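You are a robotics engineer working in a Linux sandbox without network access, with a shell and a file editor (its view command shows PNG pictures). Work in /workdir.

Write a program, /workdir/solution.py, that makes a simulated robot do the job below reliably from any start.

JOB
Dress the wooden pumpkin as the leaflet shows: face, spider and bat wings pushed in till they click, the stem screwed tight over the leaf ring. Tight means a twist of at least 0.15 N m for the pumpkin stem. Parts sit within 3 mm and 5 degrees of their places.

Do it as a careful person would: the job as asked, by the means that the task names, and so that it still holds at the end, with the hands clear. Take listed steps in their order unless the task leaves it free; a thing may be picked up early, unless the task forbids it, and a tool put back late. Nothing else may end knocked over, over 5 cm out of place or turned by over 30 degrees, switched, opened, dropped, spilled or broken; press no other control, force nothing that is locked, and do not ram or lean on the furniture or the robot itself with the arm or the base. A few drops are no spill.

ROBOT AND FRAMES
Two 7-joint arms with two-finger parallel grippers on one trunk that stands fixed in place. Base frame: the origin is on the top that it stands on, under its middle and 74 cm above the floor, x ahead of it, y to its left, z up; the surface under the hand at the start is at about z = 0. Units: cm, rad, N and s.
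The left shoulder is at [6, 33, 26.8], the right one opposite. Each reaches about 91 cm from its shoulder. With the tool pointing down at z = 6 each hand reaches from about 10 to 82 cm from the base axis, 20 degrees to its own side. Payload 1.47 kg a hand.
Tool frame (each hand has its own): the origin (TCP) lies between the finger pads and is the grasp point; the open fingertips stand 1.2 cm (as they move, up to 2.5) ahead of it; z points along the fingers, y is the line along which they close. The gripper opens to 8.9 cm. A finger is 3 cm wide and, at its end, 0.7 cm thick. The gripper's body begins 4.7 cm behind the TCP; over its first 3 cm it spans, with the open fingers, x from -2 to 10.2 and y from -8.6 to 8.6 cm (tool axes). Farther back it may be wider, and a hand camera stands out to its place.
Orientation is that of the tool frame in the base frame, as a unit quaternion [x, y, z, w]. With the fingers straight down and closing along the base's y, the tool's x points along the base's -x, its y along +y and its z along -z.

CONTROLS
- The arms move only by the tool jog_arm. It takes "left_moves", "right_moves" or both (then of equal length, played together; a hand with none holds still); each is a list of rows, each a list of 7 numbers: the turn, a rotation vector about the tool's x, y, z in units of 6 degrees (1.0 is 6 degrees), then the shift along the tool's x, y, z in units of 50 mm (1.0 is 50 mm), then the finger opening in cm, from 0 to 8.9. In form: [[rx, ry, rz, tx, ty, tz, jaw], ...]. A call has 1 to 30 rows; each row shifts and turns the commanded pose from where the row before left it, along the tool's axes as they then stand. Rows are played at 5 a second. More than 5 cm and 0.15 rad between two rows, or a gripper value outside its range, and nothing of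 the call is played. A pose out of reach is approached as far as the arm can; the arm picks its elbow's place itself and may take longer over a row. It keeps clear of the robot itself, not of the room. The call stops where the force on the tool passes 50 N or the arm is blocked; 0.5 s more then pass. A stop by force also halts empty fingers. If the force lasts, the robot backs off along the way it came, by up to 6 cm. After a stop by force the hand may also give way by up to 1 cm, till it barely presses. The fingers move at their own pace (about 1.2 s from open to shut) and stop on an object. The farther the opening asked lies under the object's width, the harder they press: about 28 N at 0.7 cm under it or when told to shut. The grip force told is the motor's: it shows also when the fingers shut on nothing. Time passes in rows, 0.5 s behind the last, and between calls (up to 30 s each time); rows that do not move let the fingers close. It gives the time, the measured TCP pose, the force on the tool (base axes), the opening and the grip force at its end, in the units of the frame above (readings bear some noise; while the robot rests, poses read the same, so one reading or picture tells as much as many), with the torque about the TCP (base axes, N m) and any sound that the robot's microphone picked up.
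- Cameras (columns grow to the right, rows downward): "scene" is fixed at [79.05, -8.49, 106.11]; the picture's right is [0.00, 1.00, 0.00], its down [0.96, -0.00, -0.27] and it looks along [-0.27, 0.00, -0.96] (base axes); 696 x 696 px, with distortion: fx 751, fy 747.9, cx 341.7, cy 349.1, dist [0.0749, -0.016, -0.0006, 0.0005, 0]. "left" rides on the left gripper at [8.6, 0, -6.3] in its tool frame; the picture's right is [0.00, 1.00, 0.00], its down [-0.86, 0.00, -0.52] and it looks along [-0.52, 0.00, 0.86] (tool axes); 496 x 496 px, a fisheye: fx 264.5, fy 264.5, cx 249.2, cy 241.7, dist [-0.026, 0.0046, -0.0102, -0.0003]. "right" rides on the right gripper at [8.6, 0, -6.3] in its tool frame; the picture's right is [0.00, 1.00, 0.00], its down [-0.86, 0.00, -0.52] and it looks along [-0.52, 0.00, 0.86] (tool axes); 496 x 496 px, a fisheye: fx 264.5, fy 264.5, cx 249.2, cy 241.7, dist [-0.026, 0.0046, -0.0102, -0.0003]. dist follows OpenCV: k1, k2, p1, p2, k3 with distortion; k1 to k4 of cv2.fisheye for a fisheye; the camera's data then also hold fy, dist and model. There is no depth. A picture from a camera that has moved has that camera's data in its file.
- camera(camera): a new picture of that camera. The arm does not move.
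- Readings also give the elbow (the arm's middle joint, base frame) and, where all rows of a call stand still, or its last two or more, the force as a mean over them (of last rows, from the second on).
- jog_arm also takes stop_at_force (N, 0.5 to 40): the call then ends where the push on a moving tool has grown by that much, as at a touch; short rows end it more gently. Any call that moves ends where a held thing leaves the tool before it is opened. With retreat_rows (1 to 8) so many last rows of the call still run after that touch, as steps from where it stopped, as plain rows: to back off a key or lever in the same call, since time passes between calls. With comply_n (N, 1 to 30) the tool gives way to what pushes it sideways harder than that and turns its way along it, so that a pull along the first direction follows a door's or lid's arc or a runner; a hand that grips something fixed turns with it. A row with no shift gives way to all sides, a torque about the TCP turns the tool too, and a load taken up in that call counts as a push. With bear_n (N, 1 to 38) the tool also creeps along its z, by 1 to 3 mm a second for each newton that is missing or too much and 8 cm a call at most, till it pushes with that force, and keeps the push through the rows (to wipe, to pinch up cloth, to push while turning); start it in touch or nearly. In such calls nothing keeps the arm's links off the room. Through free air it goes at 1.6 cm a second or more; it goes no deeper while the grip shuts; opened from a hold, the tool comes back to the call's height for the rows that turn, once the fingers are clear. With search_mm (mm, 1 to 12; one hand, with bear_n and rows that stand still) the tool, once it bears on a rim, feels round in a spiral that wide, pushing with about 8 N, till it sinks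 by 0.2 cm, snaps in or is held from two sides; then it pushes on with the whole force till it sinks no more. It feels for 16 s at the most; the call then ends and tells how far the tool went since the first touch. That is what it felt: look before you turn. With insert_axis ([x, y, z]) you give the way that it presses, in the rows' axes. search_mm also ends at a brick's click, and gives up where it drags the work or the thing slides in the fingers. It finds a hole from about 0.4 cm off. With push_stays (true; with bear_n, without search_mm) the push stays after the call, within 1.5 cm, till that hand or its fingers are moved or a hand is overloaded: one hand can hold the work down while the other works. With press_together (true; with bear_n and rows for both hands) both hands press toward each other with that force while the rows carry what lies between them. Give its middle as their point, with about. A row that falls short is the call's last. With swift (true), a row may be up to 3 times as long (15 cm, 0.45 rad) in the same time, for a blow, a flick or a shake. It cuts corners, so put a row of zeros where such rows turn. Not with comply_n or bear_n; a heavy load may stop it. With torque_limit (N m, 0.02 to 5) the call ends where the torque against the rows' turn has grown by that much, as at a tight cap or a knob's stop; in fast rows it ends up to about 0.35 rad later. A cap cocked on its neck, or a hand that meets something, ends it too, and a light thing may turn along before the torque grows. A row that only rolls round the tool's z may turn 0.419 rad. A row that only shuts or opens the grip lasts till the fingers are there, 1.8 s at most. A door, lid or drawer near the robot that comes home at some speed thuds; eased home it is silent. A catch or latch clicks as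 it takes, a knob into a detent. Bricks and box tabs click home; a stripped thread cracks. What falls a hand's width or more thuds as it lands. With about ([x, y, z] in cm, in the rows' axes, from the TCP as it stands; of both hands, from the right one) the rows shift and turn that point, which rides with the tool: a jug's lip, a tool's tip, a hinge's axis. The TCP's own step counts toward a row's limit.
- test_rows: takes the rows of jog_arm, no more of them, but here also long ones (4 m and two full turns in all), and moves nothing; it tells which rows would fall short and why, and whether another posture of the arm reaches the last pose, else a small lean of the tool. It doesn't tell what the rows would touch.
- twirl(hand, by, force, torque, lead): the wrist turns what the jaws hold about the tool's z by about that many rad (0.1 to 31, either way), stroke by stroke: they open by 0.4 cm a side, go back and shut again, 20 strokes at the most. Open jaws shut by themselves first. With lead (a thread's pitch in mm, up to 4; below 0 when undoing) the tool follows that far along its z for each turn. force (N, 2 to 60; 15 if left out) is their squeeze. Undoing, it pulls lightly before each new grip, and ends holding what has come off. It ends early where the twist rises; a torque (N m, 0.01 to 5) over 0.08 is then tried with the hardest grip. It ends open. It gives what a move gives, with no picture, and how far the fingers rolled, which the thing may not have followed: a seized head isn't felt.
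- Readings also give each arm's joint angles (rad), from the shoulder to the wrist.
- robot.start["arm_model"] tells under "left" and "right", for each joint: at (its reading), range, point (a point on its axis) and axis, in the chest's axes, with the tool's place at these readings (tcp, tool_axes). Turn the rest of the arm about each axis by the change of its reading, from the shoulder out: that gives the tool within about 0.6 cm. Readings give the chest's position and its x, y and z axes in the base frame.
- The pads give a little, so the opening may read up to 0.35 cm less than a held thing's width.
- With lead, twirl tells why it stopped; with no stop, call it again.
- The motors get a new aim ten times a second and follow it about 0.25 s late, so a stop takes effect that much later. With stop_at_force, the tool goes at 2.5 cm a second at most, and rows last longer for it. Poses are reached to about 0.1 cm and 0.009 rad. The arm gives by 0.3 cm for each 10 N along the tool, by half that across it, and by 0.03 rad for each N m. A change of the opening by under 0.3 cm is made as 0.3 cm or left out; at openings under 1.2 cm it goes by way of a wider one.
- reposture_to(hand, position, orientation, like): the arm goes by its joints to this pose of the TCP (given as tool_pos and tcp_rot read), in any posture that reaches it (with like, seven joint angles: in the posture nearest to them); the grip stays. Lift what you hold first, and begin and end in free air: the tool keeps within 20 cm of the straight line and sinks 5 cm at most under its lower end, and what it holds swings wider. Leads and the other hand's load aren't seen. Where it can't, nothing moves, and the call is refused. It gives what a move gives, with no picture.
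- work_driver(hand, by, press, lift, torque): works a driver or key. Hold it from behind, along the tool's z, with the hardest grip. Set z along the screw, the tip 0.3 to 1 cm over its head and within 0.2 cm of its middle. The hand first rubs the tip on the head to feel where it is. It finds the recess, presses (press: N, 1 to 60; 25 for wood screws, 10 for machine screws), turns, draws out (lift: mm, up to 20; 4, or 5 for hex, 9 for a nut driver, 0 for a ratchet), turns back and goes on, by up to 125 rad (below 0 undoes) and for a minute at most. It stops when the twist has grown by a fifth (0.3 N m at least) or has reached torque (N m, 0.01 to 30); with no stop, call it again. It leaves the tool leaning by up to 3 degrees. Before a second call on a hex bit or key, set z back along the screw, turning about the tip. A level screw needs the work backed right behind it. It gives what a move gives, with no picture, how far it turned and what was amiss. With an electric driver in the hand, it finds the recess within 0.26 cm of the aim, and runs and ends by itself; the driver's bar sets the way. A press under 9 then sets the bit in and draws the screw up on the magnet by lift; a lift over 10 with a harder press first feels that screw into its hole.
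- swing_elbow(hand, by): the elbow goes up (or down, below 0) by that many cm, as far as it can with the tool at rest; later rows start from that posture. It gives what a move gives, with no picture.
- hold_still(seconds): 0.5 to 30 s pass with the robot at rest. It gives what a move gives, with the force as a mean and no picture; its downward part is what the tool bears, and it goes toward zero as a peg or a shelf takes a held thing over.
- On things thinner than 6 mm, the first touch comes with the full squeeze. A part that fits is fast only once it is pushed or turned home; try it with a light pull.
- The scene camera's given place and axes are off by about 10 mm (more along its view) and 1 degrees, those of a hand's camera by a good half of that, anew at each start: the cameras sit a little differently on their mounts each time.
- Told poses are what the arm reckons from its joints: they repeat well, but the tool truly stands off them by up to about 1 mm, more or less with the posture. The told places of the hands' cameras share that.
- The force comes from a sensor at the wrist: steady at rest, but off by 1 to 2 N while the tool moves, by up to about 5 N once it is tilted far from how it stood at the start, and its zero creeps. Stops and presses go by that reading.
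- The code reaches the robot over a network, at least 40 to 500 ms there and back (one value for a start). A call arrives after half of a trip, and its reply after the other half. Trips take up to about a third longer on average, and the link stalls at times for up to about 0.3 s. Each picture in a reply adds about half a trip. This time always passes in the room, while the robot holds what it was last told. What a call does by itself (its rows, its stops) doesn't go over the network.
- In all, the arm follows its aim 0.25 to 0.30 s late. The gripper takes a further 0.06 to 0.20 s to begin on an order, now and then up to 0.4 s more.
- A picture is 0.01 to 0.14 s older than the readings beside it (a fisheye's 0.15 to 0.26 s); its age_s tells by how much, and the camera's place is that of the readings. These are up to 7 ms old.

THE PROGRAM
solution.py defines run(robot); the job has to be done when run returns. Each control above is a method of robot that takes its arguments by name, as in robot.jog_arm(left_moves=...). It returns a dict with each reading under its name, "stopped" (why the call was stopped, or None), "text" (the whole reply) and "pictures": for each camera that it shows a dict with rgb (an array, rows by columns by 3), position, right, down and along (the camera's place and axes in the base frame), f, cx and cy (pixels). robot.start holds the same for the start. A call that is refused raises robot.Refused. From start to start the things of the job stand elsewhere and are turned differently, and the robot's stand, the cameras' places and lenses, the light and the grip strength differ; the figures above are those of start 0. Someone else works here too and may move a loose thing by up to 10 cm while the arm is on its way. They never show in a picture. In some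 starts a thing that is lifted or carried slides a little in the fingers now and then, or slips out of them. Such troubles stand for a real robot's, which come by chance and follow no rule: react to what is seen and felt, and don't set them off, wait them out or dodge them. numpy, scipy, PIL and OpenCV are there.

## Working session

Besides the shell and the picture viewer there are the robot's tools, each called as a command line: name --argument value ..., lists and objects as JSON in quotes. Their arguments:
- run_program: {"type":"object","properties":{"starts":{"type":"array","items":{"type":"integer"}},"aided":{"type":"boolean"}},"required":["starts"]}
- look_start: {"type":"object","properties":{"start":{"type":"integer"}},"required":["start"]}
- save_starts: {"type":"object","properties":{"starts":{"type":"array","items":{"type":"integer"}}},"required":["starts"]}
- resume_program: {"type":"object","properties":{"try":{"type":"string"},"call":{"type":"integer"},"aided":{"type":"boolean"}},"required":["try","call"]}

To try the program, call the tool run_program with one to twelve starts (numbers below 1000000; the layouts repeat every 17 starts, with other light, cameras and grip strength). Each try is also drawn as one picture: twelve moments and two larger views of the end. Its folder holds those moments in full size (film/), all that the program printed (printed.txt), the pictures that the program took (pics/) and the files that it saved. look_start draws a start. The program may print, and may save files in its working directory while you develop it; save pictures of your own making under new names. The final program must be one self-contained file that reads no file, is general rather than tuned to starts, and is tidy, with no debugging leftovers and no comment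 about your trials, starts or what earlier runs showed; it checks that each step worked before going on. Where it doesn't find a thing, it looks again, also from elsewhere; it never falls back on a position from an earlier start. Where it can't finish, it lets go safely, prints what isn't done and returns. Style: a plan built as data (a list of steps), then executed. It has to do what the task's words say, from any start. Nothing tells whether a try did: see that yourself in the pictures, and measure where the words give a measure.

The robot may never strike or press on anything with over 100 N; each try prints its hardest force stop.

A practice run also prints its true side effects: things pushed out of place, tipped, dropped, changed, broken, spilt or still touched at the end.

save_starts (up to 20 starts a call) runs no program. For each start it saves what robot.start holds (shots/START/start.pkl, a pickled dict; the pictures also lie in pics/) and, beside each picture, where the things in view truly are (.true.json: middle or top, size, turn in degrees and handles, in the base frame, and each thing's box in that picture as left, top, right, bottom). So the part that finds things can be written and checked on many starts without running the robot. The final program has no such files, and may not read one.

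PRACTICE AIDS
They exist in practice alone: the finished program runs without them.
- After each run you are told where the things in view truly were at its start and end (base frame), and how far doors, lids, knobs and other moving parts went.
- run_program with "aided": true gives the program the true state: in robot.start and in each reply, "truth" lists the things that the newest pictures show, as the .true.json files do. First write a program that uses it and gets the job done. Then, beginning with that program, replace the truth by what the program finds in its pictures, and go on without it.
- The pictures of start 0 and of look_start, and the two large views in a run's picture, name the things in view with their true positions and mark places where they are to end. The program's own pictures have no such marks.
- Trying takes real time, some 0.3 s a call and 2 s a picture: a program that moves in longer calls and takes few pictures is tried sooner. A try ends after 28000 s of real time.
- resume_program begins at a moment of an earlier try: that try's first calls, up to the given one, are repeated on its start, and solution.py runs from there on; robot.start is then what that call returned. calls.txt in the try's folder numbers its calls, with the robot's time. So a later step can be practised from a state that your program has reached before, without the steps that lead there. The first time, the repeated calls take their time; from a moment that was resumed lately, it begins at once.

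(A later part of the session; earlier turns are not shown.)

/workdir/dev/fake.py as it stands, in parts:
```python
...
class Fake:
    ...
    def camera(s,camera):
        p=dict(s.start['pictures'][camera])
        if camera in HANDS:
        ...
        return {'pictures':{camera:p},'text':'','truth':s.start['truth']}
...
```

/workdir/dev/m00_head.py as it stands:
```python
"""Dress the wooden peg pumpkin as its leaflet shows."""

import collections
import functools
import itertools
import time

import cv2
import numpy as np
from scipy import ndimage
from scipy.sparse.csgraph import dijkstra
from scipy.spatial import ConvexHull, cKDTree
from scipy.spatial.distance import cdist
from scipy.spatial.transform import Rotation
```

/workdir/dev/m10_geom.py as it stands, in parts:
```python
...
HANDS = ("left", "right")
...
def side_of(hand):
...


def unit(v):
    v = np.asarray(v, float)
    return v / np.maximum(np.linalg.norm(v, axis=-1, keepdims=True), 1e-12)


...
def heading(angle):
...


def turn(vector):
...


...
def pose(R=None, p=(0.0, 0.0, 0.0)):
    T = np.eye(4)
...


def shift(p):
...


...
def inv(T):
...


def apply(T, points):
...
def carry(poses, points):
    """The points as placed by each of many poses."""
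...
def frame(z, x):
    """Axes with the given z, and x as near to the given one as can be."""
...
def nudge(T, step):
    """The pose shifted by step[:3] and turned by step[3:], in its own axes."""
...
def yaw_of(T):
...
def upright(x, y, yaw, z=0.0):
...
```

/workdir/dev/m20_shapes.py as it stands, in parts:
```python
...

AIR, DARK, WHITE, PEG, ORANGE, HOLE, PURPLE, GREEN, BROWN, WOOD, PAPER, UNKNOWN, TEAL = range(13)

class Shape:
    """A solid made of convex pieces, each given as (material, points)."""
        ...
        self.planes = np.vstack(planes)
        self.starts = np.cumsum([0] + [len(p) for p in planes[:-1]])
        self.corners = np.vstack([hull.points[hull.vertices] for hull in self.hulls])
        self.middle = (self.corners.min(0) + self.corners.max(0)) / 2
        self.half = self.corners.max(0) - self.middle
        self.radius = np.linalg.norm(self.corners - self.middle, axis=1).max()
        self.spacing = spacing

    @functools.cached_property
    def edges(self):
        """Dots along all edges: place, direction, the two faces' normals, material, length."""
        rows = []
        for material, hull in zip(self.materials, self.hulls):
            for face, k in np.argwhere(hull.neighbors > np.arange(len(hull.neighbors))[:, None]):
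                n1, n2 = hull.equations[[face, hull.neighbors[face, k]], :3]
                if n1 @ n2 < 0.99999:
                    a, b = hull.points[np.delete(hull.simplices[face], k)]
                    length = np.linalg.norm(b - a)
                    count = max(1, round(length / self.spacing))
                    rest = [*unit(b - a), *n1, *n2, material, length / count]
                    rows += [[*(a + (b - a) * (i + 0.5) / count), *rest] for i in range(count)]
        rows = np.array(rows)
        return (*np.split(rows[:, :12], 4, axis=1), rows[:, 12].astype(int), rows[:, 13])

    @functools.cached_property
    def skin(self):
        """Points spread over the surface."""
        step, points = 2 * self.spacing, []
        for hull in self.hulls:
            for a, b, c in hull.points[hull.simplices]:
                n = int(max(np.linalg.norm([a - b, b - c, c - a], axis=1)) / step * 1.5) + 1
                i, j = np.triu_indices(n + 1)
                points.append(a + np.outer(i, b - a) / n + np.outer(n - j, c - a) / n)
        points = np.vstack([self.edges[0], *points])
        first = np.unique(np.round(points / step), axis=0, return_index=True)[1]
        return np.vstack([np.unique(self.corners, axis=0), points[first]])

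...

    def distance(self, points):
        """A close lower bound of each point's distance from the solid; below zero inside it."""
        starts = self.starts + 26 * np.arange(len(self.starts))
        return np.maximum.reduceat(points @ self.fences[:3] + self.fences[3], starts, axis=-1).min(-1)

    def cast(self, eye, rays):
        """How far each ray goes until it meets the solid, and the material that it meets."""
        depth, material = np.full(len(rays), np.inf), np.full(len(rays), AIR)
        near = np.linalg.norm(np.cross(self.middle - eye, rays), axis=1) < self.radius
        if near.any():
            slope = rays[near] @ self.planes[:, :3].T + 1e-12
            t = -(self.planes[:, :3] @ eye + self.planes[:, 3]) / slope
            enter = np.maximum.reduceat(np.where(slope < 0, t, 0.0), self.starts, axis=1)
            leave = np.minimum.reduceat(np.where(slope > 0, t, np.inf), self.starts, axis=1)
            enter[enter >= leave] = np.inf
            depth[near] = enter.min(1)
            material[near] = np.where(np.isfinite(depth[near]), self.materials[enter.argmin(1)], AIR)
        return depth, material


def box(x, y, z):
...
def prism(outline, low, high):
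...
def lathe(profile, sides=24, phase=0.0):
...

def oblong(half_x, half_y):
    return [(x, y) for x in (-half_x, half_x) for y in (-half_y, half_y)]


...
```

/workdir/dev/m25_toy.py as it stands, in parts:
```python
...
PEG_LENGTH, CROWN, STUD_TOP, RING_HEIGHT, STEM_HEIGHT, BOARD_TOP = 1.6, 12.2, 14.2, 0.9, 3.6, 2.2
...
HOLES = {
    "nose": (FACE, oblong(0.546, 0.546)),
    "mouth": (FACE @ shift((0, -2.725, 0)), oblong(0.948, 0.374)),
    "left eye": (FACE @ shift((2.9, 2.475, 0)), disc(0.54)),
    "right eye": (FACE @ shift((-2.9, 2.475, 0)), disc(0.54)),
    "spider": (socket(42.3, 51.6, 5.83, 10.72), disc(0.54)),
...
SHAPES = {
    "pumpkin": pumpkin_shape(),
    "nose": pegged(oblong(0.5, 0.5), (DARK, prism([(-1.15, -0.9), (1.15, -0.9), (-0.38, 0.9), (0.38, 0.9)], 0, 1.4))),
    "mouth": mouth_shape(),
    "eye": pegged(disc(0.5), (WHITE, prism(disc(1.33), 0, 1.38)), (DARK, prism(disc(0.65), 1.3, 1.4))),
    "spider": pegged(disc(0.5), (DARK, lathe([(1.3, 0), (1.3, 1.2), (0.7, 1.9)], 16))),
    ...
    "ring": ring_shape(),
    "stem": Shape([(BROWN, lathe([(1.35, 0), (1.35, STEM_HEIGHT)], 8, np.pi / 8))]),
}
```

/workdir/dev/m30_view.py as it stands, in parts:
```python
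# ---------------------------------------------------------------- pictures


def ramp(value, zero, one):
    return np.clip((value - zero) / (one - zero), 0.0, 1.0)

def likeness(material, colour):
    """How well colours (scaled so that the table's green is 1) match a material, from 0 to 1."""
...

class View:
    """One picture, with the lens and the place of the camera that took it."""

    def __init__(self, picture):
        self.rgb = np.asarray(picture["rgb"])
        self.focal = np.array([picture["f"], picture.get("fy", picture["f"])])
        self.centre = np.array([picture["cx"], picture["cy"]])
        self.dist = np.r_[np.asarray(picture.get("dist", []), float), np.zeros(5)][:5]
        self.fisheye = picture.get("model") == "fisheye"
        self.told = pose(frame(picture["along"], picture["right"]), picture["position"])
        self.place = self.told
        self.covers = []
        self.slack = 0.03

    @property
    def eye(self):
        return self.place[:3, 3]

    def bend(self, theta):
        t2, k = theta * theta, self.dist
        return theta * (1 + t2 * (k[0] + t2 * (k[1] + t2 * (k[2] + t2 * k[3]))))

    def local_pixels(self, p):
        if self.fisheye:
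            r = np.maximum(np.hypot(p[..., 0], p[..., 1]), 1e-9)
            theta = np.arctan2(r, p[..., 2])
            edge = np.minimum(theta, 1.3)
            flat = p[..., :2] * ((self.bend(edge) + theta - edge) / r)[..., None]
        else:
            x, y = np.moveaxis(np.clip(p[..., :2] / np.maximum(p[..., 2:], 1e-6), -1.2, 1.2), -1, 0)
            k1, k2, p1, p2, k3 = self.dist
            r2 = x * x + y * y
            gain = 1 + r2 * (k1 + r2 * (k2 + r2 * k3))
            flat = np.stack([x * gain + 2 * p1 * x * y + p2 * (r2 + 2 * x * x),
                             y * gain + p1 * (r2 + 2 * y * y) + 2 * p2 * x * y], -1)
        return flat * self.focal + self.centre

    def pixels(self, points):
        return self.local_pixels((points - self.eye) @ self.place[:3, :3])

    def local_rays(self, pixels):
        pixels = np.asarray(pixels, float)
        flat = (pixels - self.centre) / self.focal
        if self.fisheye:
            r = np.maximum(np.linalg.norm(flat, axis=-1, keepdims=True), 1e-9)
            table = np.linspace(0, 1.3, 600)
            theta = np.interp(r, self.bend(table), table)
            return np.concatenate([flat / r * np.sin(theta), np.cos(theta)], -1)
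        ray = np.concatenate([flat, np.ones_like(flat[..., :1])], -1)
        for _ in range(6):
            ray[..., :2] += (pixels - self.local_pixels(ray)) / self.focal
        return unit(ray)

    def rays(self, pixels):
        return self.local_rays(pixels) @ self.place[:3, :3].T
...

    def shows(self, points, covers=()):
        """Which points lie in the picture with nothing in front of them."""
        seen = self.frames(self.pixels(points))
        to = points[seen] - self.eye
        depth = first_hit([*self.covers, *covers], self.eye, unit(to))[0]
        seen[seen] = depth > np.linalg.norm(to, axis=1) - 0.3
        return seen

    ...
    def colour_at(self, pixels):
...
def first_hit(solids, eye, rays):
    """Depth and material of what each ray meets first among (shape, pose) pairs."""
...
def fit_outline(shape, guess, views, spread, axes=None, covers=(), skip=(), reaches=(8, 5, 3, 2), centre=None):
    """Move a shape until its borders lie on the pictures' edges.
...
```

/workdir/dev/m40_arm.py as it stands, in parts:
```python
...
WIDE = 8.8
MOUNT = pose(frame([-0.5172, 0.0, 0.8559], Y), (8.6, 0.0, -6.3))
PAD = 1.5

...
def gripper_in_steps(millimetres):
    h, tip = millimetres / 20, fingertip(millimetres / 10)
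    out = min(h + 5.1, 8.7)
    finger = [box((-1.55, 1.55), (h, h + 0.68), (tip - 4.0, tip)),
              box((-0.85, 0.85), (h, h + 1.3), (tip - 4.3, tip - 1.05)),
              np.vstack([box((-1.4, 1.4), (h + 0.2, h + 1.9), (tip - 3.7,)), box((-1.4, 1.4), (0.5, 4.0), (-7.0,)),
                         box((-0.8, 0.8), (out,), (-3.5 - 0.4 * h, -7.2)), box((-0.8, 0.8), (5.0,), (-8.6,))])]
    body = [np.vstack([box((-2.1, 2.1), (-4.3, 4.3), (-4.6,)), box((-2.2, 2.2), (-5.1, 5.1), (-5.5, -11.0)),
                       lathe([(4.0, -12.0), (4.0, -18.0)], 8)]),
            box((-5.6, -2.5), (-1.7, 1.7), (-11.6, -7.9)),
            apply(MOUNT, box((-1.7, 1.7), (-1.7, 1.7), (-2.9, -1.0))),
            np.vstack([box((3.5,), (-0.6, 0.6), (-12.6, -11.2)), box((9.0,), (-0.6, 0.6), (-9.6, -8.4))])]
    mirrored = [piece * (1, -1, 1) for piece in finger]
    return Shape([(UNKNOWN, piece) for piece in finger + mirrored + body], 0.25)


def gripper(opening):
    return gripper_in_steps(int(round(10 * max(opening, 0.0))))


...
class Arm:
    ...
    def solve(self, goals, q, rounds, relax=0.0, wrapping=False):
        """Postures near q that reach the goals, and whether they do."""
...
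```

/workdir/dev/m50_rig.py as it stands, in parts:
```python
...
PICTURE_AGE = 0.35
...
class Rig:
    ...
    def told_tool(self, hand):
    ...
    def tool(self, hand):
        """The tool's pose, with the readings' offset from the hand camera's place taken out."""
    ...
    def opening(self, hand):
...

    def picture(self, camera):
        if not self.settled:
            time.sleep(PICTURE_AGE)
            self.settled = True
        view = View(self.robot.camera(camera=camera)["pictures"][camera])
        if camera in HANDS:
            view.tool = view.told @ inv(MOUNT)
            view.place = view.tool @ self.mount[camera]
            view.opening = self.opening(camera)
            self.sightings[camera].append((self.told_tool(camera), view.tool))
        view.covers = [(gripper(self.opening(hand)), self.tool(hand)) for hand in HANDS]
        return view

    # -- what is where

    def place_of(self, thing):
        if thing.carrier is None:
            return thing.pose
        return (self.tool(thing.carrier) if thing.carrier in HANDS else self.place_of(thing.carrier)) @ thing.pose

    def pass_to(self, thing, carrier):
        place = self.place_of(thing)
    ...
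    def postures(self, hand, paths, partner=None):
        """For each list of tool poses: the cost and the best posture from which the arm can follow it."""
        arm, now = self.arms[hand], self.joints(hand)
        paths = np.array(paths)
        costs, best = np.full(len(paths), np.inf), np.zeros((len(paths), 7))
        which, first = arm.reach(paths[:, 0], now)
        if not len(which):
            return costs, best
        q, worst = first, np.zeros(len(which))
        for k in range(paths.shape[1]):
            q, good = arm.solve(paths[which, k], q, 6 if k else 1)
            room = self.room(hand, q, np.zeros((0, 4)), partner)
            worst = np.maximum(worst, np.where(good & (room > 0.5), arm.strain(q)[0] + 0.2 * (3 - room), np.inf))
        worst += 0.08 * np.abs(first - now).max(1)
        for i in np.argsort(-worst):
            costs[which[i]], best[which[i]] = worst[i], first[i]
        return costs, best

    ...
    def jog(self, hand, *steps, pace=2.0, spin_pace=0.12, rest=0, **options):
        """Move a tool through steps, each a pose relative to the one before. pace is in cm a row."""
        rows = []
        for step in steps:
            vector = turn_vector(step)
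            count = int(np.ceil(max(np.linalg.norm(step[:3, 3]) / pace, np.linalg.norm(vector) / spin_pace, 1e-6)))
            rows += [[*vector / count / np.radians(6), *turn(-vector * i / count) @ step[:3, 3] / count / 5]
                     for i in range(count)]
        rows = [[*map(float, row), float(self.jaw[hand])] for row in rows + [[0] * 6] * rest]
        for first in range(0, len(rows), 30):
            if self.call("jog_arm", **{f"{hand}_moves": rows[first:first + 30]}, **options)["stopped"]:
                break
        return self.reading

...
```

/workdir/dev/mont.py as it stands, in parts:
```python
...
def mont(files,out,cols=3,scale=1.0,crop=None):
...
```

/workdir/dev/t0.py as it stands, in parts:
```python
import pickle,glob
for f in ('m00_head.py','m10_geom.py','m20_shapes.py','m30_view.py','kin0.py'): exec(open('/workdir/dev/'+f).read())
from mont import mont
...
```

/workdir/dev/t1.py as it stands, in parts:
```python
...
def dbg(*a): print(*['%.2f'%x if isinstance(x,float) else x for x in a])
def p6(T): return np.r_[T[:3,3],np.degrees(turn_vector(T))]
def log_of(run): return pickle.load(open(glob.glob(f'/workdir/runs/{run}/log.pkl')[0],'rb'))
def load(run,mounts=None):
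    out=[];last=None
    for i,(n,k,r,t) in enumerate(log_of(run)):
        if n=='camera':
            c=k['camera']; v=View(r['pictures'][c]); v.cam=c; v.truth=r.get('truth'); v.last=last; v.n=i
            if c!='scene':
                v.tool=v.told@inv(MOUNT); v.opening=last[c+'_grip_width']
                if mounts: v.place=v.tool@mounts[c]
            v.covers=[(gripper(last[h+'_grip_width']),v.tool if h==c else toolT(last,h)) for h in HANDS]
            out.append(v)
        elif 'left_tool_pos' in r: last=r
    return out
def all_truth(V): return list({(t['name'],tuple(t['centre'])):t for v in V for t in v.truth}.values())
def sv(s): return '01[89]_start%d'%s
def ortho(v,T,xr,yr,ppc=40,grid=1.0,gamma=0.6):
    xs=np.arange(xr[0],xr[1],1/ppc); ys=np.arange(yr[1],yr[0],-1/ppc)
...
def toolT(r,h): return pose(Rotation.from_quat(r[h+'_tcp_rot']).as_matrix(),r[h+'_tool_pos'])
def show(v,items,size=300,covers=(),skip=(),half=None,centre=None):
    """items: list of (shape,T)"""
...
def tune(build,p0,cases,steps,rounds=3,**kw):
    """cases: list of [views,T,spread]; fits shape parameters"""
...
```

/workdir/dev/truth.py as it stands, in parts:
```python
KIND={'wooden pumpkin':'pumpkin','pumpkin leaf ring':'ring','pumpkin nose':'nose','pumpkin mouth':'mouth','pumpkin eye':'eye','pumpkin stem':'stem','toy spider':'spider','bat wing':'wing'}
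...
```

```bash
cd /workdir/dev; cp m30_view.py old_m30.txt; python - <<'E'
s=open('m20_shapes.py').read()
s=s.replace("WOOD, PAPER, UNKNOWN, TEAL = range(13)","WOOD, PAPER, TEAL, UNKNOWN = range(13)")
open('m20_shapes.py','w').write(s)

s=open('m30_view.py').read()
a=s.index('class View:'); b=s.index('    def shows(self')
s=s[:a]+'''class View:
    """One picture of a hand's fisheye camera, with the lens and the place that it was taken from."""

    def __init__(self, picture, mount):
        self.rgb = np.asarray(picture["rgb"])
        self.focal = np.array([picture["f"], picture.get("fy", picture["f"])])
        self.centre = np.array([picture["cx"], picture["cy"]])
        self.dist = picture["dist"]
        self.tool = pose(frame(picture["along"], picture["right"]), picture["position"]) @ inv(MOUNT)
        self.place = self.tool @ mount
        self.covers = []
        self.slack = 0.03

    @property
    def eye(self):
        return self.place[:3, 3]

    def seen_from(self, T, slack):
        """The same picture, described in the frame T."""
        view = copy.copy(self)
        view.place, view.slack = inv(T) @ self.place, slack
        view.covers = [(shape, inv(T) @ place) for shape, place in self.covers]
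        return view

    def bend(self, theta):
        t2, k = theta * theta, self.dist
        return theta * (1 + t2 * (k[0] + t2 * (k[1] + t2 * (k[2] + t2 * k[3]))))

    def pixels(self, points):
        p = (points - self.eye) @ self.place[:3, :3]
        r = np.maximum(np.hypot(p[..., 0], p[..., 1]), 1e-9)
        theta = np.arctan2(r, p[..., 2])
        edge = np.minimum(theta, 1.3)
        return p[..., :2] * ((self.bend(edge) + theta - edge) / r)[..., None] * self.focal + self.centre

    def local_rays(self, pixels):
        flat = (pixels - self.centre) / self.focal
        r = np.maximum(np.linalg.norm(flat, axis=-1, keepdims=True), 1e-9)
        table = np.linspace(0, 1.3, 600)
        theta = np.interp(r, self.bend(table), table)
        return np.concatenate([flat / r * np.sin(theta), np.cos(theta)], -1)

    def frames(self, pixels, border=4):
        inside = ((pixels > border) & (pixels < np.array(self.rgb.shape[1::-1]) - 1 - border)).all(-1)
        return inside & (np.linalg.norm(pixels - self.centre, axis=-1) < self.focal[0] - border)

'''+s[b:]
s=s.replace('''# ---------------------------------------------------------------- pictures

''','''# ---------------------------------------------------------------- pictures

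MOUNT = pose(frame([-0.5172, 0.0, 0.8559], Y), (8.6, 0.0, -6.3))

''')
s+='''

# ---------------------------------------------------------------- matching areas


class Patch:
    """Rays of one picture round a place, with what each material would gain by lying there."""

    def __init__(self, view, centre, radius, covers=(), count=26):
        distance = np.linalg.norm(centre - view.eye)
        grid = np.linspace(-1, 1, count) * np.arcsin(min(radius / distance, 0.95))
        angles = box(grid, grid, [0])
        angles = angles[np.linalg.norm(angles, axis=1) <= grid[-1]]
        rays = turn(angles)[:, :, 2] @ frame(centre - view.eye, view.place[:3, 0]).T
        pixels = view.pixels(view.eye + rays)
        inside = view.frames(pixels)
        colour = view.colour_at(pixels)[inside]
        self.eye, self.rays = view.eye, rays[inside]
        self.cell = ((grid[1] - grid[0]) * distance) ** 2
        self.limit = first_hit([*view.covers, *covers], self.eye, self.rays)[0]
        self.gains = np.array([2 * likeness(material, colour) - 1 for material in range(UNKNOWN + 1)])
        self.gains[PEG] = (np.minimum(self.gains[PEG], -self.gains[DARK]) - 1) / 2
        self.gains[[AIR, UNKNOWN]] = 0

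    def match(self, shape, T):
        """The area on which a placed shape's colours agree with the picture, less that on which they don't."""
        depth, material = first_hit([(shape, T)], self.eye, self.rays)
        return self.cell * self.gains[material, np.arange(len(depth))][depth < self.limit].sum()

    def area(self, shape, T):
        depth, material = first_hit([(shape, T)], self.eye, self.rays)
        return self.cell * ((depth < self.limit) & (material != PEG) & (material != UNKNOWN)).sum()


def seek(shape, guess, patches, stride, swing, halvings=3):
    """Slide a shape over its level, and turn it, until it matches the patches best: the match and the pose."""
    def rated(T):
        return sum(patch.match(shape, T) for patch in patches), T

    best = rated(guess)
    for size in 0.5 ** np.arange(halvings):
        for _ in range(12):
            pivot = shift(apply(best[1], shape.middle))
            moves = np.r_[np.eye(3), -np.eye(3)] * (stride, stride, swing) * size
            tried = max((rated(pivot @ upright(*move) @ inv(pivot) @ best[1]) for move in moves), key=first)
            if tried[0] <= best[0]:
                break
            best = tried
    return best


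# ---------------------------------------------------------------- the cameras' true places


def landmarks(view):
    grey = cv2.GaussianBlur(cv2.cvtColor(view.rgb, cv2.COLOR_RGB2GRAY), (0, 0), 0.6)
    finder = cv2.SIFT_create(1500, contrastThreshold=0.015, enable_precise_upscale=True)
    points, marks = finder.detectAndCompute(cv2.createCLAHE(2.0, (4, 4)).apply(grey), None)
    pixels = np.array([point.pt for point in points])
    keep = view.frames(pixels)
    return view.local_rays(pixels[keep]), unit(np.sqrt(marks[keep]))


def calibrate(views, fingers):
    """Where a camera sits on its hand, going by landmarks seen from several poses and then by the fingers."""
    pairs = []
    for (i, (a, these)), (j, (b, those)) in itertools.combinations(enumerate(map(landmarks, views)), 2):
        unlike = 1 - these @ those.T
        partner, (least, second) = unlike.argmin(1), np.sort(unlike, 1)[:, :2].T
        good = (unlike.argmin(0)[partner] == np.arange(len(a))) & (least < 0.6 * second)
        good &= np.linalg.norm(a - b[partner], axis=1) > 0.03
        pairs.append((i, j, a[good], b[partner][good]))
    scale = np.repeat([[0.5, 0.01]] + [[0.03, 0.001]] * len(views), 3, axis=1)

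    def misses(x):
        mount, *slips = x.reshape(-1, 6) * scale
        places = [nudge(view.tool, slip) @ nudge(MOUNT, mount) for view, slip in zip(views, slips)]
        found = []
        for i, j, a, b in pairs:
            base = unit(places[j][:3, 3] - places[i][:3, 3])
            a, b = a @ places[i][:3, :3].T, b @ places[j][:3, :3].T
            found.append((np.cross(base, a) * b).sum(1) / np.sqrt(2.001 - (a @ base) ** 2 - (b @ base) ** 2))
        return np.concatenate(found) / 0.0015

    x = np.zeros(scale.size)
    for tolerance in (30, 15, 8, 4, 2, 2, 2):
        miss = misses(x)
        J = np.column_stack([(misses(x + 1e-4 * e) - miss) / 1e-4 for e in np.eye(len(x))])
        weight = 1 / (1 + (miss / tolerance) ** 2) ** 2
        x -= np.linalg.solve(J.T @ (J * weight[:, None]) + np.eye(len(x)), J.T @ (weight * miss) + x)
    mount = nudge(MOUNT, x[:6] * scale[0])
    own = [copy.copy(view) for view in views]
    for view in own:
        view.place, view.covers, view.slack = mount, [], 0.003
    fit = fit_outline(fingers, np.eye(4), own, (0.15, 0.1, 0.25, 0.001, 0.001, 0.001), reaches=(14, 8, 5, 3, 2))
    return inv(fit.pose) @ mount, fit.support
'''
open('m30_view.py','w').write(s)

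s=open('m00_head.py').read().replace("import collections\n","import collections\nimport copy\n").replace("from scipy import ndimage\n","from scipy import ndimage, signal\n")
open('m00_head.py','w').write(s)
s=open('m10_geom.py').read().replace('''def unit(v):''','''def first(items):
    return items[0]


def unit(v):''')
open('m10_geom.py','w').write(s)
for f in ('m20_shapes.py','m50_rig.py'):
    s=open(f).read()
    s=s.replace("first = np.unique(np.round(points / step)","spread = np.unique(np.round(points / step)").replace("points[first]","points[spread]")
    s=s.replace("which, first = arm","which, starts = arm").replace("q, worst = first,","q, worst = starts,").replace("np.abs(first - now)","np.abs(starts - now)").replace("worst[i], first[i]","worst[i], starts[i]").replace("for first in range(0, len(rows), 30)","for done in range(0, len(rows), 30)").replace("rows[first:first + 30]","rows[done:done + 30]")
    open(f,'w').write(s)

s=open('m40_arm.py').read()
s=s.replace("MOUNT = pose(frame([-0.5172, 0.0, 0.8559], Y), (8.6, 0.0, -6.3))\n","")
a=s.index("    finger = [box((-1.55"); b=s.index("    body = [")
s=s[:a]+'''    finger = [np.vstack([box((0.16 - x, x - 0.16), y, (end,)), box((-x, x), y, (end - 0.16, tip - 3.9))])
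              for x, y, end in ((PAD, (h + 0.2, h + 0.7), tip), (PAD - 0.05, (h, h + 0.25), tip - 0.12))]
    finger.append(box((-0.78, 0.78), (h + 0.2, h + 1.35), (tip - 4.3, tip - 1.15)))
    knuckle = np.vstack([box((-1.55, 1.55), (h, h + 1.9), (tip - 3.6,)), box((-1.4, 1.4), (0.5, 4.0), (-7.0,)),
                         box((-0.8, 0.8), (out,), (-3.5 - 0.4 * h, -7.2)), box((-0.8, 0.8), (5.0,), (-8.6,))])
'''+s[b:]
a=s.index("    mirrored = ["); b=s.index("def gripper(opening)")
s=s[:a]+'''    half = [(DARK, piece) for piece in finger] + [(UNKNOWN, knuckle)]
    return Shape(half + [(material, piece * (1, -1, 1)) for material, piece in half] + [(UNKNOWN, p) for p in body], 0.2)


'''+s[b:]
s=s.replace("box((-2.1, 2.1), (-4.3, 4.3), (-4.6,))","box((-2.2, 2.2), (-4.5, 4.5), (-4.6,))")
open('m40_arm.py','w').write(s)

s=open('m50_rig.py').read()
a=s.index("    def picture(self"); b=s.index("    # -- what is where")
s=s[:a]+'''    def picture(self, hand):
        if not self.settled:
            time.sleep(PICTURE_AGE)
            self.settled = True
        view = View(self.robot.camera(camera=hand)["pictures"][hand], self.mount[hand])
        self.sightings[hand].append((self.told_tool(hand), view.tool))
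        view.covers = [(gripper(self.opening(each)), self.tool(each)) for each in HANDS]
        return view

'''+s[b:]
open('m50_rig.py','w').write(s)

s=open('t1.py').read()
a=s.index("def load("); b=s.index("def all_truth")
s=s[:a]+'''def load(run,mounts=None):
    out=[];last=None;extra=[]
    for i,(n,k,r,t) in enumerate(log_of(run)):
        if n=='camera':
            c=k['camera']
            if c=='scene': extra=r.get('truth') or []; continue
            v=View(r['pictures'][c],mounts[c] if mounts else MOUNT); v.cam=c; v.truth=(r.get('truth') or [])+extra; extra=[]; v.last=last; v.n=i; v.opening=last[c+'_grip_width']
            v.covers=[(gripper(last[h+'_grip_width']),v.tool if h==c else toolT(last,h)) for h in HANDS]
            out.append(v)
        elif 'left_tool_pos' in r: last=r
    return out
def cal(s):
    M=pickle.load(open('/workdir/dev/mounts.pkl','rb'))
    return load(sv(s),{h:M[s,h] for h in HANDS})
'''+s[b:]
open('t1.py','w').write(s)
E
cat > a17.py <<'E'
from t1 import *
C=pickle.load(open('sift.pkl','rb')); M={}; R=[]
for s in range(17,34):
    V=load(sv(s))
    for h in HANDS:
        W=[v for v in V if v.cam==h][:4]
        M[s,h],sup=calibrate(W,gripper(W[0].opening))
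        R.append(np.r_[p6(inv(nudge(MOUNT,C[s,h]))@M[s,h]),sup])
R=np.array(R); print(R.mean(0),R.std(0),np.abs(R).max(0),R[:,-1].min())
pickle.dump(M,open('mounts.pkl','wb'))
E
time python a17.py
```

```text
[-0.01 -0.01  0.07  0.03 -0.01  0.    0.73] [0.03 0.05 0.1  0.07 0.05 0.11 0.34] [0.07 0.13 0.31 0.19 0.09 0.29 0.93] 0.0
real	0m18.394s
user	0m28.077s
sys	0m1.937s
```

```bash
cd /workdir/dev; sed -i 's/enter\[enter >= leave\] = np.inf/enter[(enter >= leave) | (enter <= 0)] = np.inf/' m20_shapes.py; time python a17.py; grep -n "calib(" a*.py | head -3
```

```text
[-0.01 -0.01  0.06  0.03 -0.01 -0.    0.89] [0.03 0.07 0.11 0.07 0.05 0.1  0.03] [0.07 0.22 0.31 0.19 0.09 0.22 0.94] 0.8444951607556506
a10.py:8:        C[s,h]=calib(W,[v.told for v in W])
a3.py:6:        calib(V,[v.told for v in V],sl); calib(V,[v.tool@MOUNT for v in V],sl)
a6.py:5:cr=calib(R,[v.told for v in R]); cl=calib(L,[v.told for v in L])
real	0m18.345s
user	0m27.911s
sys	0m1.982s
```

```bash
cd /workdir/dev; cat > a18.py <<'E'
from t1 import *
def leaf(p): return Shape([(PAPER,np.vstack([box((-p[0],p[0]),(-p[1],9.65),(0,)),box((-p[0],p[0]),(p[2],),(26.5,))]))],.5)
def rounded(hx,hy,r): return [(x*(hx-r+r*np.cos(a)),y*(hy-r+r*np.sin(a))) for x in(1,-1) for y in (1,-1) for a in np.linspace(0,np.pi/2,4)]
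def binn(p): return Shape([(TEAL,np.vstack([prism(rounded(p[0],p[1],p[2]),7.0,7.6),prism(rounded(p[0]-p[3],p[1]-p[3],p[2]),0,0)])),(UNKNOWN,box((1-p[0],p[0]-1),(1-p[1],p[1]-1),(7,7.7)))],.5)
def board(p): return Shape([(WOOD,prism(rounded(*p[:3]),2.15+p[3],2.2+p[3]))],.5)
L=[];B=[];W=[];ims=[]
for s in range(17,34):
    V=cal(s)[:8]
    for t in all_truth(V):
        if 'size' not in t: continue
        T=upright(*t['centre'][:2],np.radians(t['yaw']))
        if 'leaflet' in t['name']: L.append([V,T,[.03,.03,.03,.001,.001,.01]])
        elif 'board' in t['name']: W.append([[v for v in V if side_of(v.cam)*T[1,3]>0],T,[.03,.03,.03,.001,.001,.01]])
        elif t['name'] not in KIND:
            if s<21 or 'bin' in t['name']: print(s,t['name'],t['centre'],t['size'],t['yaw'])
            if 'bin' in t['name']: B.append([V[:4],T,[.03,.03,.03,.001,.001,.01]])
p=tune(leaf,(21,9.65,0),L[:8],np.array([.1,.1,.1]))
ims+=[show(v,[(leaf(p),L[0][1])],330,half=248,centre=apply(inv(L[0][1])@v.place,Z)) for v in L[0][0][1:4]]
p=tune(board,(10,13,1.5,0),W[:12],np.array([.1,.1,.3,.1]))
ims+=[show(v,[(board(p),W[0][1])],330,half=248,centre=apply(inv(W[0][1])@v.place,Z)) for v in W[0][0][1:4]]
if B:
  p=tune(binn,(12.5,10,2,1),B[:8],np.array([.1,.1,.3,.1]))
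  ims+=[show(v,[(binn(p),B[0][1])],330,half=248,centre=apply(inv(B[0][1])@v.place,Z)) for v in B[0][0][:3]]
mont(ims,'../v/a.png',3)
E
time python a18.py
```

```text
17 small laundry bin [34.5, 48.5, 3.8] [23.0, 21.0, 7.5] 90.0
18 small laundry bin [34.5, 53.5, 3.8] [23.0, 21.0, 7.5] 90.0
19 small laundry bin [34.5, 58.5, 3.8] [23.0, 21.0, 7.5] 90.0
20 small laundry bin [34.5, 48.5, 3.8] [23.0, 21.0, 7.5] 90.0
21 small laundry bin [34.5, 58.5, 3.8] [23.0, 21.0, 7.5] 90.0
22 small laundry bin [34.5, 58.5, 3.8] [23.0, 21.0, 7.5] 90.0
23 small laundry bin [34.5, 48.5, 3.8] [23.0, 21.0, 7.5] 90.0
24 small laundry bin [34.5, 48.5, 3.8] [23.0, 21.0, 7.5] 90.0
25 small laundry bin [34.5, 48.5, 3.8] [23.0, 21.0, 7.5] 90.0
26 small laundry bin [34.5, 48.5, 3.8] [23.0, 21.0, 7.5] 90.0
27 small laundry bin [34.5, 58.5, 3.8] [23.0, 21.0, 7.5] 90.0
28 small laundry bin [29.5, 53.5, 3.8] [23.0, 21.0, 7.5] 90.0
29 small laundry bin [34.5, 53.5, 3.8] [23.0, 21.0, 7.5] 90.0
30 small laundry bin [34.5, 48.5, 3.8] [23.0, 21.0, 7.5] 90.0
31 small laundry bin [34.5, 58.5, 3.8] [23.0, 21.0, 7.5] 90.0
32 small laundry bin [34.5, 58.5, 3.8] [23.0, 21.0, 7.5] 90.0
33 small laundry bin [34.5, 58.5, 3.8] [23.0, 21.0, 7.5] 90.0
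p [21.03  9.57  4.65] 
sd [0.   0.01 0.09] med 0.19 [0.83 0.85 0.82 0.84 0.7  0.82 0.76 0.83]
p [10.04 13.02  1.19 -0.11] 
sd [0.   0.01 0.01 0.01] med 0.13 [0.94 0.96 0.93 0.97 0.94 0.9  0.95 0.96 0.94 0.92 0.93 0.9 ]
p [12.01 10.13  1.45  0.68] 
sd [0.02 0.01 0.03 0.01] med 0.52 [0.52 0.48 0.42 0.46 0.33 0.46 0.49 0.51]
real	0m9.380s
user	0m10.534s
sys	0m0.364s
```

View /workdir/v/a.png

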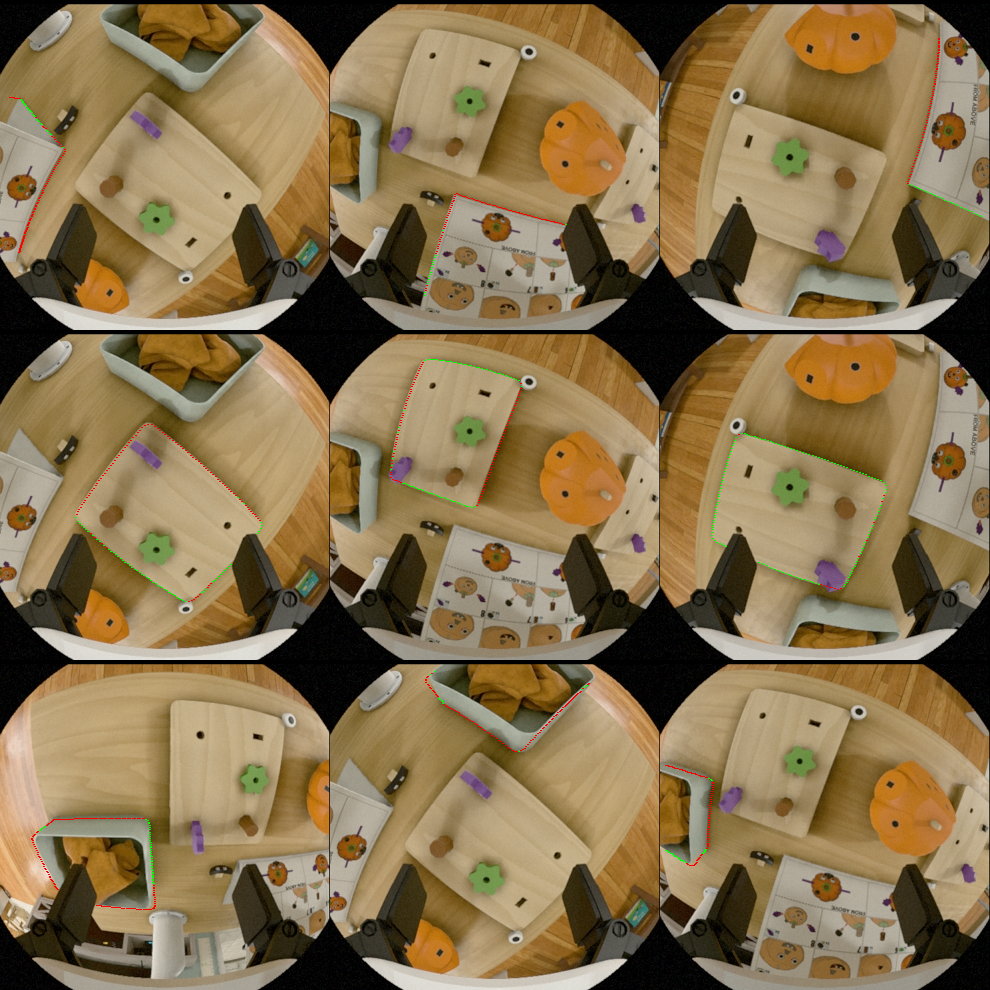

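```bash
cd /workdir/dev; python - <<'E'
s=open('m20_shapes.py').read()
s=s.replace('''def oblong(half_x, half_y):
    return [(x, y) for x in (-half_x, half_x) for y in (-half_y, half_y)]
''','''def oblong(half_x, half_y, rounding=0.0):
    corner = [(half_x, half_y) + rounding * (heading(a)[:2] - 1) for a in np.linspace(0, np.pi / 2, 4)]
    return np.unique([point * (x, y) for point in corner for x in (-1, 1) for y in (-1, 1)], axis=0)
''')
s=s.replace('''    def distance(self, points):''','''    @functools.cached_property
    def rests(self):
        """The directions that point down in the ways that the solid can lie on a table."""
        weights = [hull.volume for hull in self.hulls]
        arms = self.corners - np.average([points.mean(0) for _, points in self.pieces], 0, weights)
        faces = np.unique(ConvexHull(arms).equations.round(5), axis=0)
        rocked = unit(faces[:, None, :3] + 0.01 * np.r_[np.eye(3), -np.eye(3)])
        return faces[((rocked @ arms.T).max(2) > -faces[:, 3:] - 1e-4).all(1), :3]

    def distance(self, points):''')
open('m20_shapes.py','w').write(s)
s=open('m25_toy.py').read()
s=s.replace('''8, np.pi / 8))]),
}''','''8, np.pi / 8))]),
    "leaflet": Shape([(PAPER, np.vstack([prism(oblong(21, 9.6), 0, 0.05), box((-21, 21), (4.65, 9.6), (26.5,))]))], 0.5),
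    "board": Shape([(WOOD, prism(oblong(10.03, 13.02, 1.2), 0, BOARD_TOP))], 0.4),
    "board top": Shape([(WOOD, prism(oblong(10.03, 13.02, 1.2), 2.05, 2.1))], 0.4),
    "bin": Shape([(TEAL, prism(oblong(12, 10.5, 1.2), 0, 7.5)), (UNKNOWN, prism(oblong(11, 9.5), 7, 7.6))], 0.5),
}''')
open('m25_toy.py','w').write(s)
E
cat > m35_find.py <<'E'
# ---------------------------------------------------------------- finding things

CELL = 0.4
TABLE = box(np.arange(156) * CELL + 12, np.arange(360) * CELL - 72, [0]).reshape(156, 360, 3)
ON_TABLE = (0.5, 0.5, 0.05, 0.003, 0.003, 0.05)


def charts(views, height, covers):
    """For each view: the colours that it shows on a level over the table, and where it shows that level."""
    points = TABLE + height * Z
    for view in views:
        seen = view.shows(points[1::3, 1::3], covers).repeat(3, 0).repeat(3, 1)
        yield view.colour_at(view.pixels(points)), ndimage.binary_erosion(seen)


def spots(views, materials, height, size, covers=(), least=0.3):
    """Places on a level where the views agree on a blot of the materials, with its strength; the strongest first."""
    votes, voters = 0.0, 0.5
    for colours, seen in charts(views, height, covers):
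        votes += seen * np.max([likeness(material, colours) for material in materials], axis=0)
        voters += seen
    blots = ndimage.gaussian_filter((votes / voters) ** 2, size / CELL)
    peaks = (blots == ndimage.maximum_filter(blots, int(4 * size / CELL) + 1)) & (blots > least)
    return sorted(zip(blots[peaks], TABLE[peaks] + height * Z), key=first, reverse=True)


def find_bulky(kind, guesses, views, covers):
    """The pose of a large thing, if it is near one of the guesses."""
    shape, tried = SHAPES[kind], []
    for guess in guesses:
        patches = [Patch(view, apply(guess, shape.middle), shape.radius + 8, covers, 60) for view in views]
        match, T = seek(shape, guess, patches, 3.0, 0.16, 5)
        if match > 0.2 * sum(patch.area(shape, T) for patch in patches) + 100:
            tried.append((match, T))
    return fit_outline(shape, max(tried, key=first)[1], views, ON_TABLE, covers=covers).pose if tried else None


def find_leaflet(views):
    return find_bulky("leaflet", [upright(20, 0, np.pi / 2)], views, ())


def find_bin(views, covers):
    places = [place for _, place in spots(views, [TEAL], 6.0, 7.0, covers, 0.03)[:2]]
    return find_bulky("bin", [upright(*place[:2], yaw) for place in places for yaw in (0, np.pi / 2)], views, covers)


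def find_boards(views, covers):
    """The poses of the boards on which the parts are kept."""
    edges, voters = 0.0, 1.0
    for colours, seen in charts(views, 2.1, covers):
        along, across = np.gradient(np.log(colours + 0.1).mean(2))
        edges += seen * (along + 1j * across) ** 2 / (along ** 2 + across ** 2 + 0.05 ** 2)
        voters += seen
    shape = SHAPES["board top"]
    points, along = (a[np.abs(shape.edges[1][:, 2]) < 0.5] @ (1, 1j, 0) for a in shape.edges[:2])
    reach = int(shape.radius / CELL) + 2
    yaws, agreement = np.radians(np.arange(0, 180, 2)), []
    for spun in np.exp(1j * yaws):
        rim = np.zeros((2 * reach + 1, 2 * reach + 1), complex)
        cells = np.round(points * spun / CELL)
        rim[reach + cells.real.astype(int), reach + cells.imag.astype(int)] = -np.conj(along * spun) ** 2
        agreement.append(signal.fftconvolve(edges / voters, rim / np.abs(rim).sum(), "same").real)
    best, boards = np.max(agreement, axis=0), []
    for _ in range(4):
        i, j = np.unravel_index(best.argmax(), best.shape)
        guess = upright(*TABLE[i, j, :2], yaws[np.argmax([a[i, j] for a in agreement])])
        fit = fit_outline(shape, guess, views, ON_TABLE, covers=covers, reaches=(4, 3, 2))
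        if best[i, j] > 0.25 and fit.support > 0.6:
            boards.append(upright(*fit.pose[:2, 3], yaw_of(fit.pose)))
        dbg('board',best[i,j],fit.support)
        best[np.linalg.norm(TABLE - TABLE[i, j], axis=2) < 19] = 0
    return boards[:2]


def fit_pumpkin(guess, views, covers, doubt=0.5, reaches=(10, 6, 3, 2)):
    """Fit the pumpkin by its holes and its stud."""
    spread = (doubt, doubt, 0.06, 0.01, 0.01, doubt / 5)
    return fit_outline(SHAPES["pumpkin"], guess, views, spread, covers=covers, skip=(ORANGE,), reaches=reaches,
                       centre=(0, 0, 0))


def holes_seen(poses, views, covers):
    """For each pose of the pumpkin, how well the views show holes where it has them."""
    seats = np.array([seat for seat, _ in HOLES.values()])
    dots = carry(poses[:, None] @ seats, np.vstack([lathe([(0.4, 0)], 6), lathe([(1.4, 0)], 6)]))
    normals, total = (poses[:, None] @ seats)[..., :3, 2], 0.0
    for view in views:
        colours = view.colour_at(view.pixels(dots))
        hole = likeness(HOLE, colours[:, :, :6]).mean(2) ** 0.5 * likeness(ORANGE, colours[:, :, 6:]).mean(2) ** 2
        facing = ramp((unit(view.eye - dots.mean(2)) * normals).sum(2), 0.2, 0.5)
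        total += ((hole - 0.2) * facing * view.shows(dots.mean(2), covers)).sum(1)
    return total


def find_pumpkin(views, covers):
    shape = SHAPES["pumpkin"]
    for _, place in spots(views, [ORANGE], 7.0, 3.5, covers, 0.3)[:3]:
        patches = [Patch(view, place, 13, covers, 44) for view in views]
        x, y = seek(shape, upright(*place[:2], 0), patches, 1.0, 0.5)[1][:2, 3]
        near = np.array([-0.4, 0, 0.4])
        poses = np.array([upright(*guess) for guess in box(x + near, y + near, np.radians(np.arange(0, 360, 3)))])
        fit = fit_pumpkin(poses[holes_seen(poses, views, covers).argmax()], views, covers)
        if fit.support > 0.4 and fit.length > 100:
            return fit
    return None
E
cat > a19.py <<'E'
from t1 import *
def err(T,t,mod=360):
    if T is None: return 'NONE'
    return np.r_[T[:2,3]-t['centre'][:2],(np.degrees(yaw_of(T))-t['yaw']+mod/2)%mod-mod/2]
F={}
for s in map(int,sys.argv[1:]) if sys.argv[1:] else range(17,34):
    V=cal(s); TT=all_truth(V); V=V[:8]; g=lambda n:[t for t in TT if n in t['name']]
    out=[]
    import t1; t1.dbg=lambda *a:out.append('%.2f/%.2f'%a[1:])
    t0=time.time()
    L=find_leaflet(V); cov=[(SHAPES['leaflet'],L)]; t1_=time.time()
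    B=find_bin(V,cov); t2=time.time()
    if B is not None: cov.append((SHAPES['bin'],B))
    P=find_pumpkin(V,cov); t3=time.time(); cov.append((SHAPES['pumpkin'],P.pose))
    W=find_boards(V,cov); t4=time.time()
    F[s]=[('leaflet',L),('bin',B),('pumpkin',P.pose)]+[('board',w) for w in W]
    print(s,'L',err(L,g('leaflet')[0]),'B',err(B,g('bin')[0],180),'P',err(P.pose,g('wooden')[0]),'z%.2f s%.2f'%(P.pose[2,3],P.support),'W',*[err(w,min(g('board'),key=lambda t:abs(t['centre'][1]-w[1,3])),180) for w in W],*out[1:3],'%.0f %.0f %.0f %.0f'%(t1_-t0,t2-t1_,t3-t2,t4-t3))
if not sys.argv[1:]: pickle.dump(F,open('furn.pkl','wb'))
E
export OMP_NUM_THREADS=1 OPENBLAS_NUM_THREADS=1; time python a19.py | sed 's/  */ /g'
```

```text
17 L [-0.31 0.01 0.4 ] B [-0.18 0.79 -0.06] P [ 0.23 -0.01 0.76] z-0.20 s0.50 W [-0.06 0.12 -0.08] [0.08 0.04 0.03] 0.61/0.95 0.34/0.64 0 1 1 1
18 L [-0.26 -0.02 0.03] B [-0.18 0.73 -0.14] P [0.03 0.05 0.47] z-0.24 s0.59 W [-0.05 0.01 -0. ] [-0.06 -0.08 -0.01] 0.67/0.95 0.33/0.44 0 0 1 1Traceback (most recent call last):
  File "/workdir/dev/a19.py", line 12, in <module>
    B=find_bin(V,cov); t2=time.time()
  File "/workdir/dev/m35_find.py", line 43, in find_bin
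    places = [place for _, place in spots(views, [TEAL], 6.0, 7.0, covers, 0.03)[:2]]
                                    ~~~~~^^^^^^^^^^^^^^^^^^^^^^^^^^^^^^^^^^^^^^^
  File "/workdir/dev/m35_find.py", line 19, in spots
    for colours, seen in charts(views, height, covers):
                         ~~~~~~^^^^^^^^^^^^^^^^^^^^^^^
  File "/workdir/dev/m35_find.py", line 12, in charts
    seen = view.shows(points[1::3, 1::3], covers).repeat(3, 0).repeat(3, 1)
           ~~~~~~~~~~^^^^^^^^^^^^^^^^^^^^^^^^^^^^
  File "/workdir/dev/m30_view.py", line 87, in shows
    depth = first_hit([*self.covers, *covers], self.eye, unit(to))[0]
            ~~~~~~~~~^^^^^^^^^^^^^^^^^^^^^^^^^^^^^^^^^^^^^^^^^^^^^
  File "/workdir/dev/m30_view.py", line 115, in first_hit
    d, m = shape.cast((eye - T[:3, 3]) @ T[:3, :3], rays @ T[:3, :3])
                             ~^^^^^^^
TypeError: 'NoneType' object is not subscriptable

real	0m5.022s
user	0m4.803s
sys	0m0.220s
```

```bash
cd /workdir/dev; sed -i '1i import os; os.environ["OMP_NUM_THREADS"]=os.environ["OPENBLAS_NUM_THREADS"]="1"' t1.py; cat > a20.py <<'E'
from t1 import *
R=np.load('col.npy')
for s in range(17,34):
    o=[]
    for m in (10,9,12,2):
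        c=R[(R[:,0]==s)&(R[:,2]==m),3:]; r,g,b=(c+.04).T
        if len(c): o.append(np.percentile(np.log(b/r),[25,50,95]))
    print(s,*o)
ims=[]
for s in (19,):
  for v in cal(s)[2:8:2]:
    ims+=[cv2.resize(v.rgb,(248,248)),cv2.resize((255*np.dstack([likeness(m,v.colours) for m in (PAPER,PAPER,DARK)])).astype(np.uint8),(248,248))]
mont(ims,'../v/a.png',6)
E
python a20.py
```

```text
17 [-0.87 -0.29 -0.23] [-0.96 -0.8  -0.61] [-0.63 -0.59 -0.51] [-0.26 -0.2  -0.17]
18 [-0.53 -0.32 -0.25] [-1.11 -0.87 -0.6 ] [-0.7  -0.65 -0.56]
19 [-0.52 -0.36 -0.3 ] [-1.22 -0.97 -0.72] [-0.75 -0.7  -0.6 ] [-0.39 -0.32 -0.26]
20 [-0.48 -0.34 -0.26] [-1.13 -0.95 -0.66] [-0.71 -0.64 -0.55] [-0.24 -0.24 -0.23]
21 [-0.61 -0.44 -0.37] [-1.47 -1.22 -0.83] [-0.95 -0.84 -0.71] [-0.45 -0.36 -0.31]
22 [-0.43 -0.23 -0.19] [-1.09 -0.9  -0.62] [-0.68 -0.62 -0.51] [-0.2  -0.16 -0.15]
23 [-0.55 -0.33 -0.28] [-1.32 -1.1  -0.7 ] [-0.78 -0.71 -0.56] [-0.32 -0.25 -0.22]
24 [-0.52 -0.3  -0.25] [-1.14 -0.96 -0.65] [-0.72 -0.66 -0.56] [-0.2  -0.2  -0.19]
25 [-0.74 -0.36 -0.27] [-1.3  -1.1  -0.73] [-0.81 -0.72 -0.58] [-0.29 -0.24 -0.21]
26 [-0.43 -0.26 -0.22] [-1.16 -0.94 -0.64] [-0.75 -0.67 -0.57] [-0.19 -0.18 -0.17]
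27 [-0.47 -0.25 -0.2 ] [-1.08 -0.92 -0.61] [-0.66 -0.59 -0.46]
28 [-0.84 -0.42 -0.33] [-1.6  -1.21 -0.8 ] [-0.89 -0.81 -0.66] [-0.31 -0.3  -0.27]
29 [-0.59 -0.28 -0.24] [-1.04 -0.88 -0.62] [-0.68 -0.63 -0.53] [-0.26 -0.22 -0.19]
30 [-0.52 -0.21 -0.15] [-0.83 -0.72 -0.5 ] [-0.57 -0.52 -0.42] [-0.16 -0.16 -0.15]
31 [-0.6  -0.32 -0.26] [-1.13 -0.92 -0.65] [-0.74 -0.68 -0.58] [-0.37 -0.24 -0.2 ]
32 [-0.48 -0.22 -0.16] [-1.12 -0.9  -0.59] [-0.66 -0.59 -0.48]
33 [-0.48 -0.28 -0.24] [-1.13 -0.93 -0.65] [-0.72 -0.66 -0.56] [-0.2  -0.19 -0.17]
```

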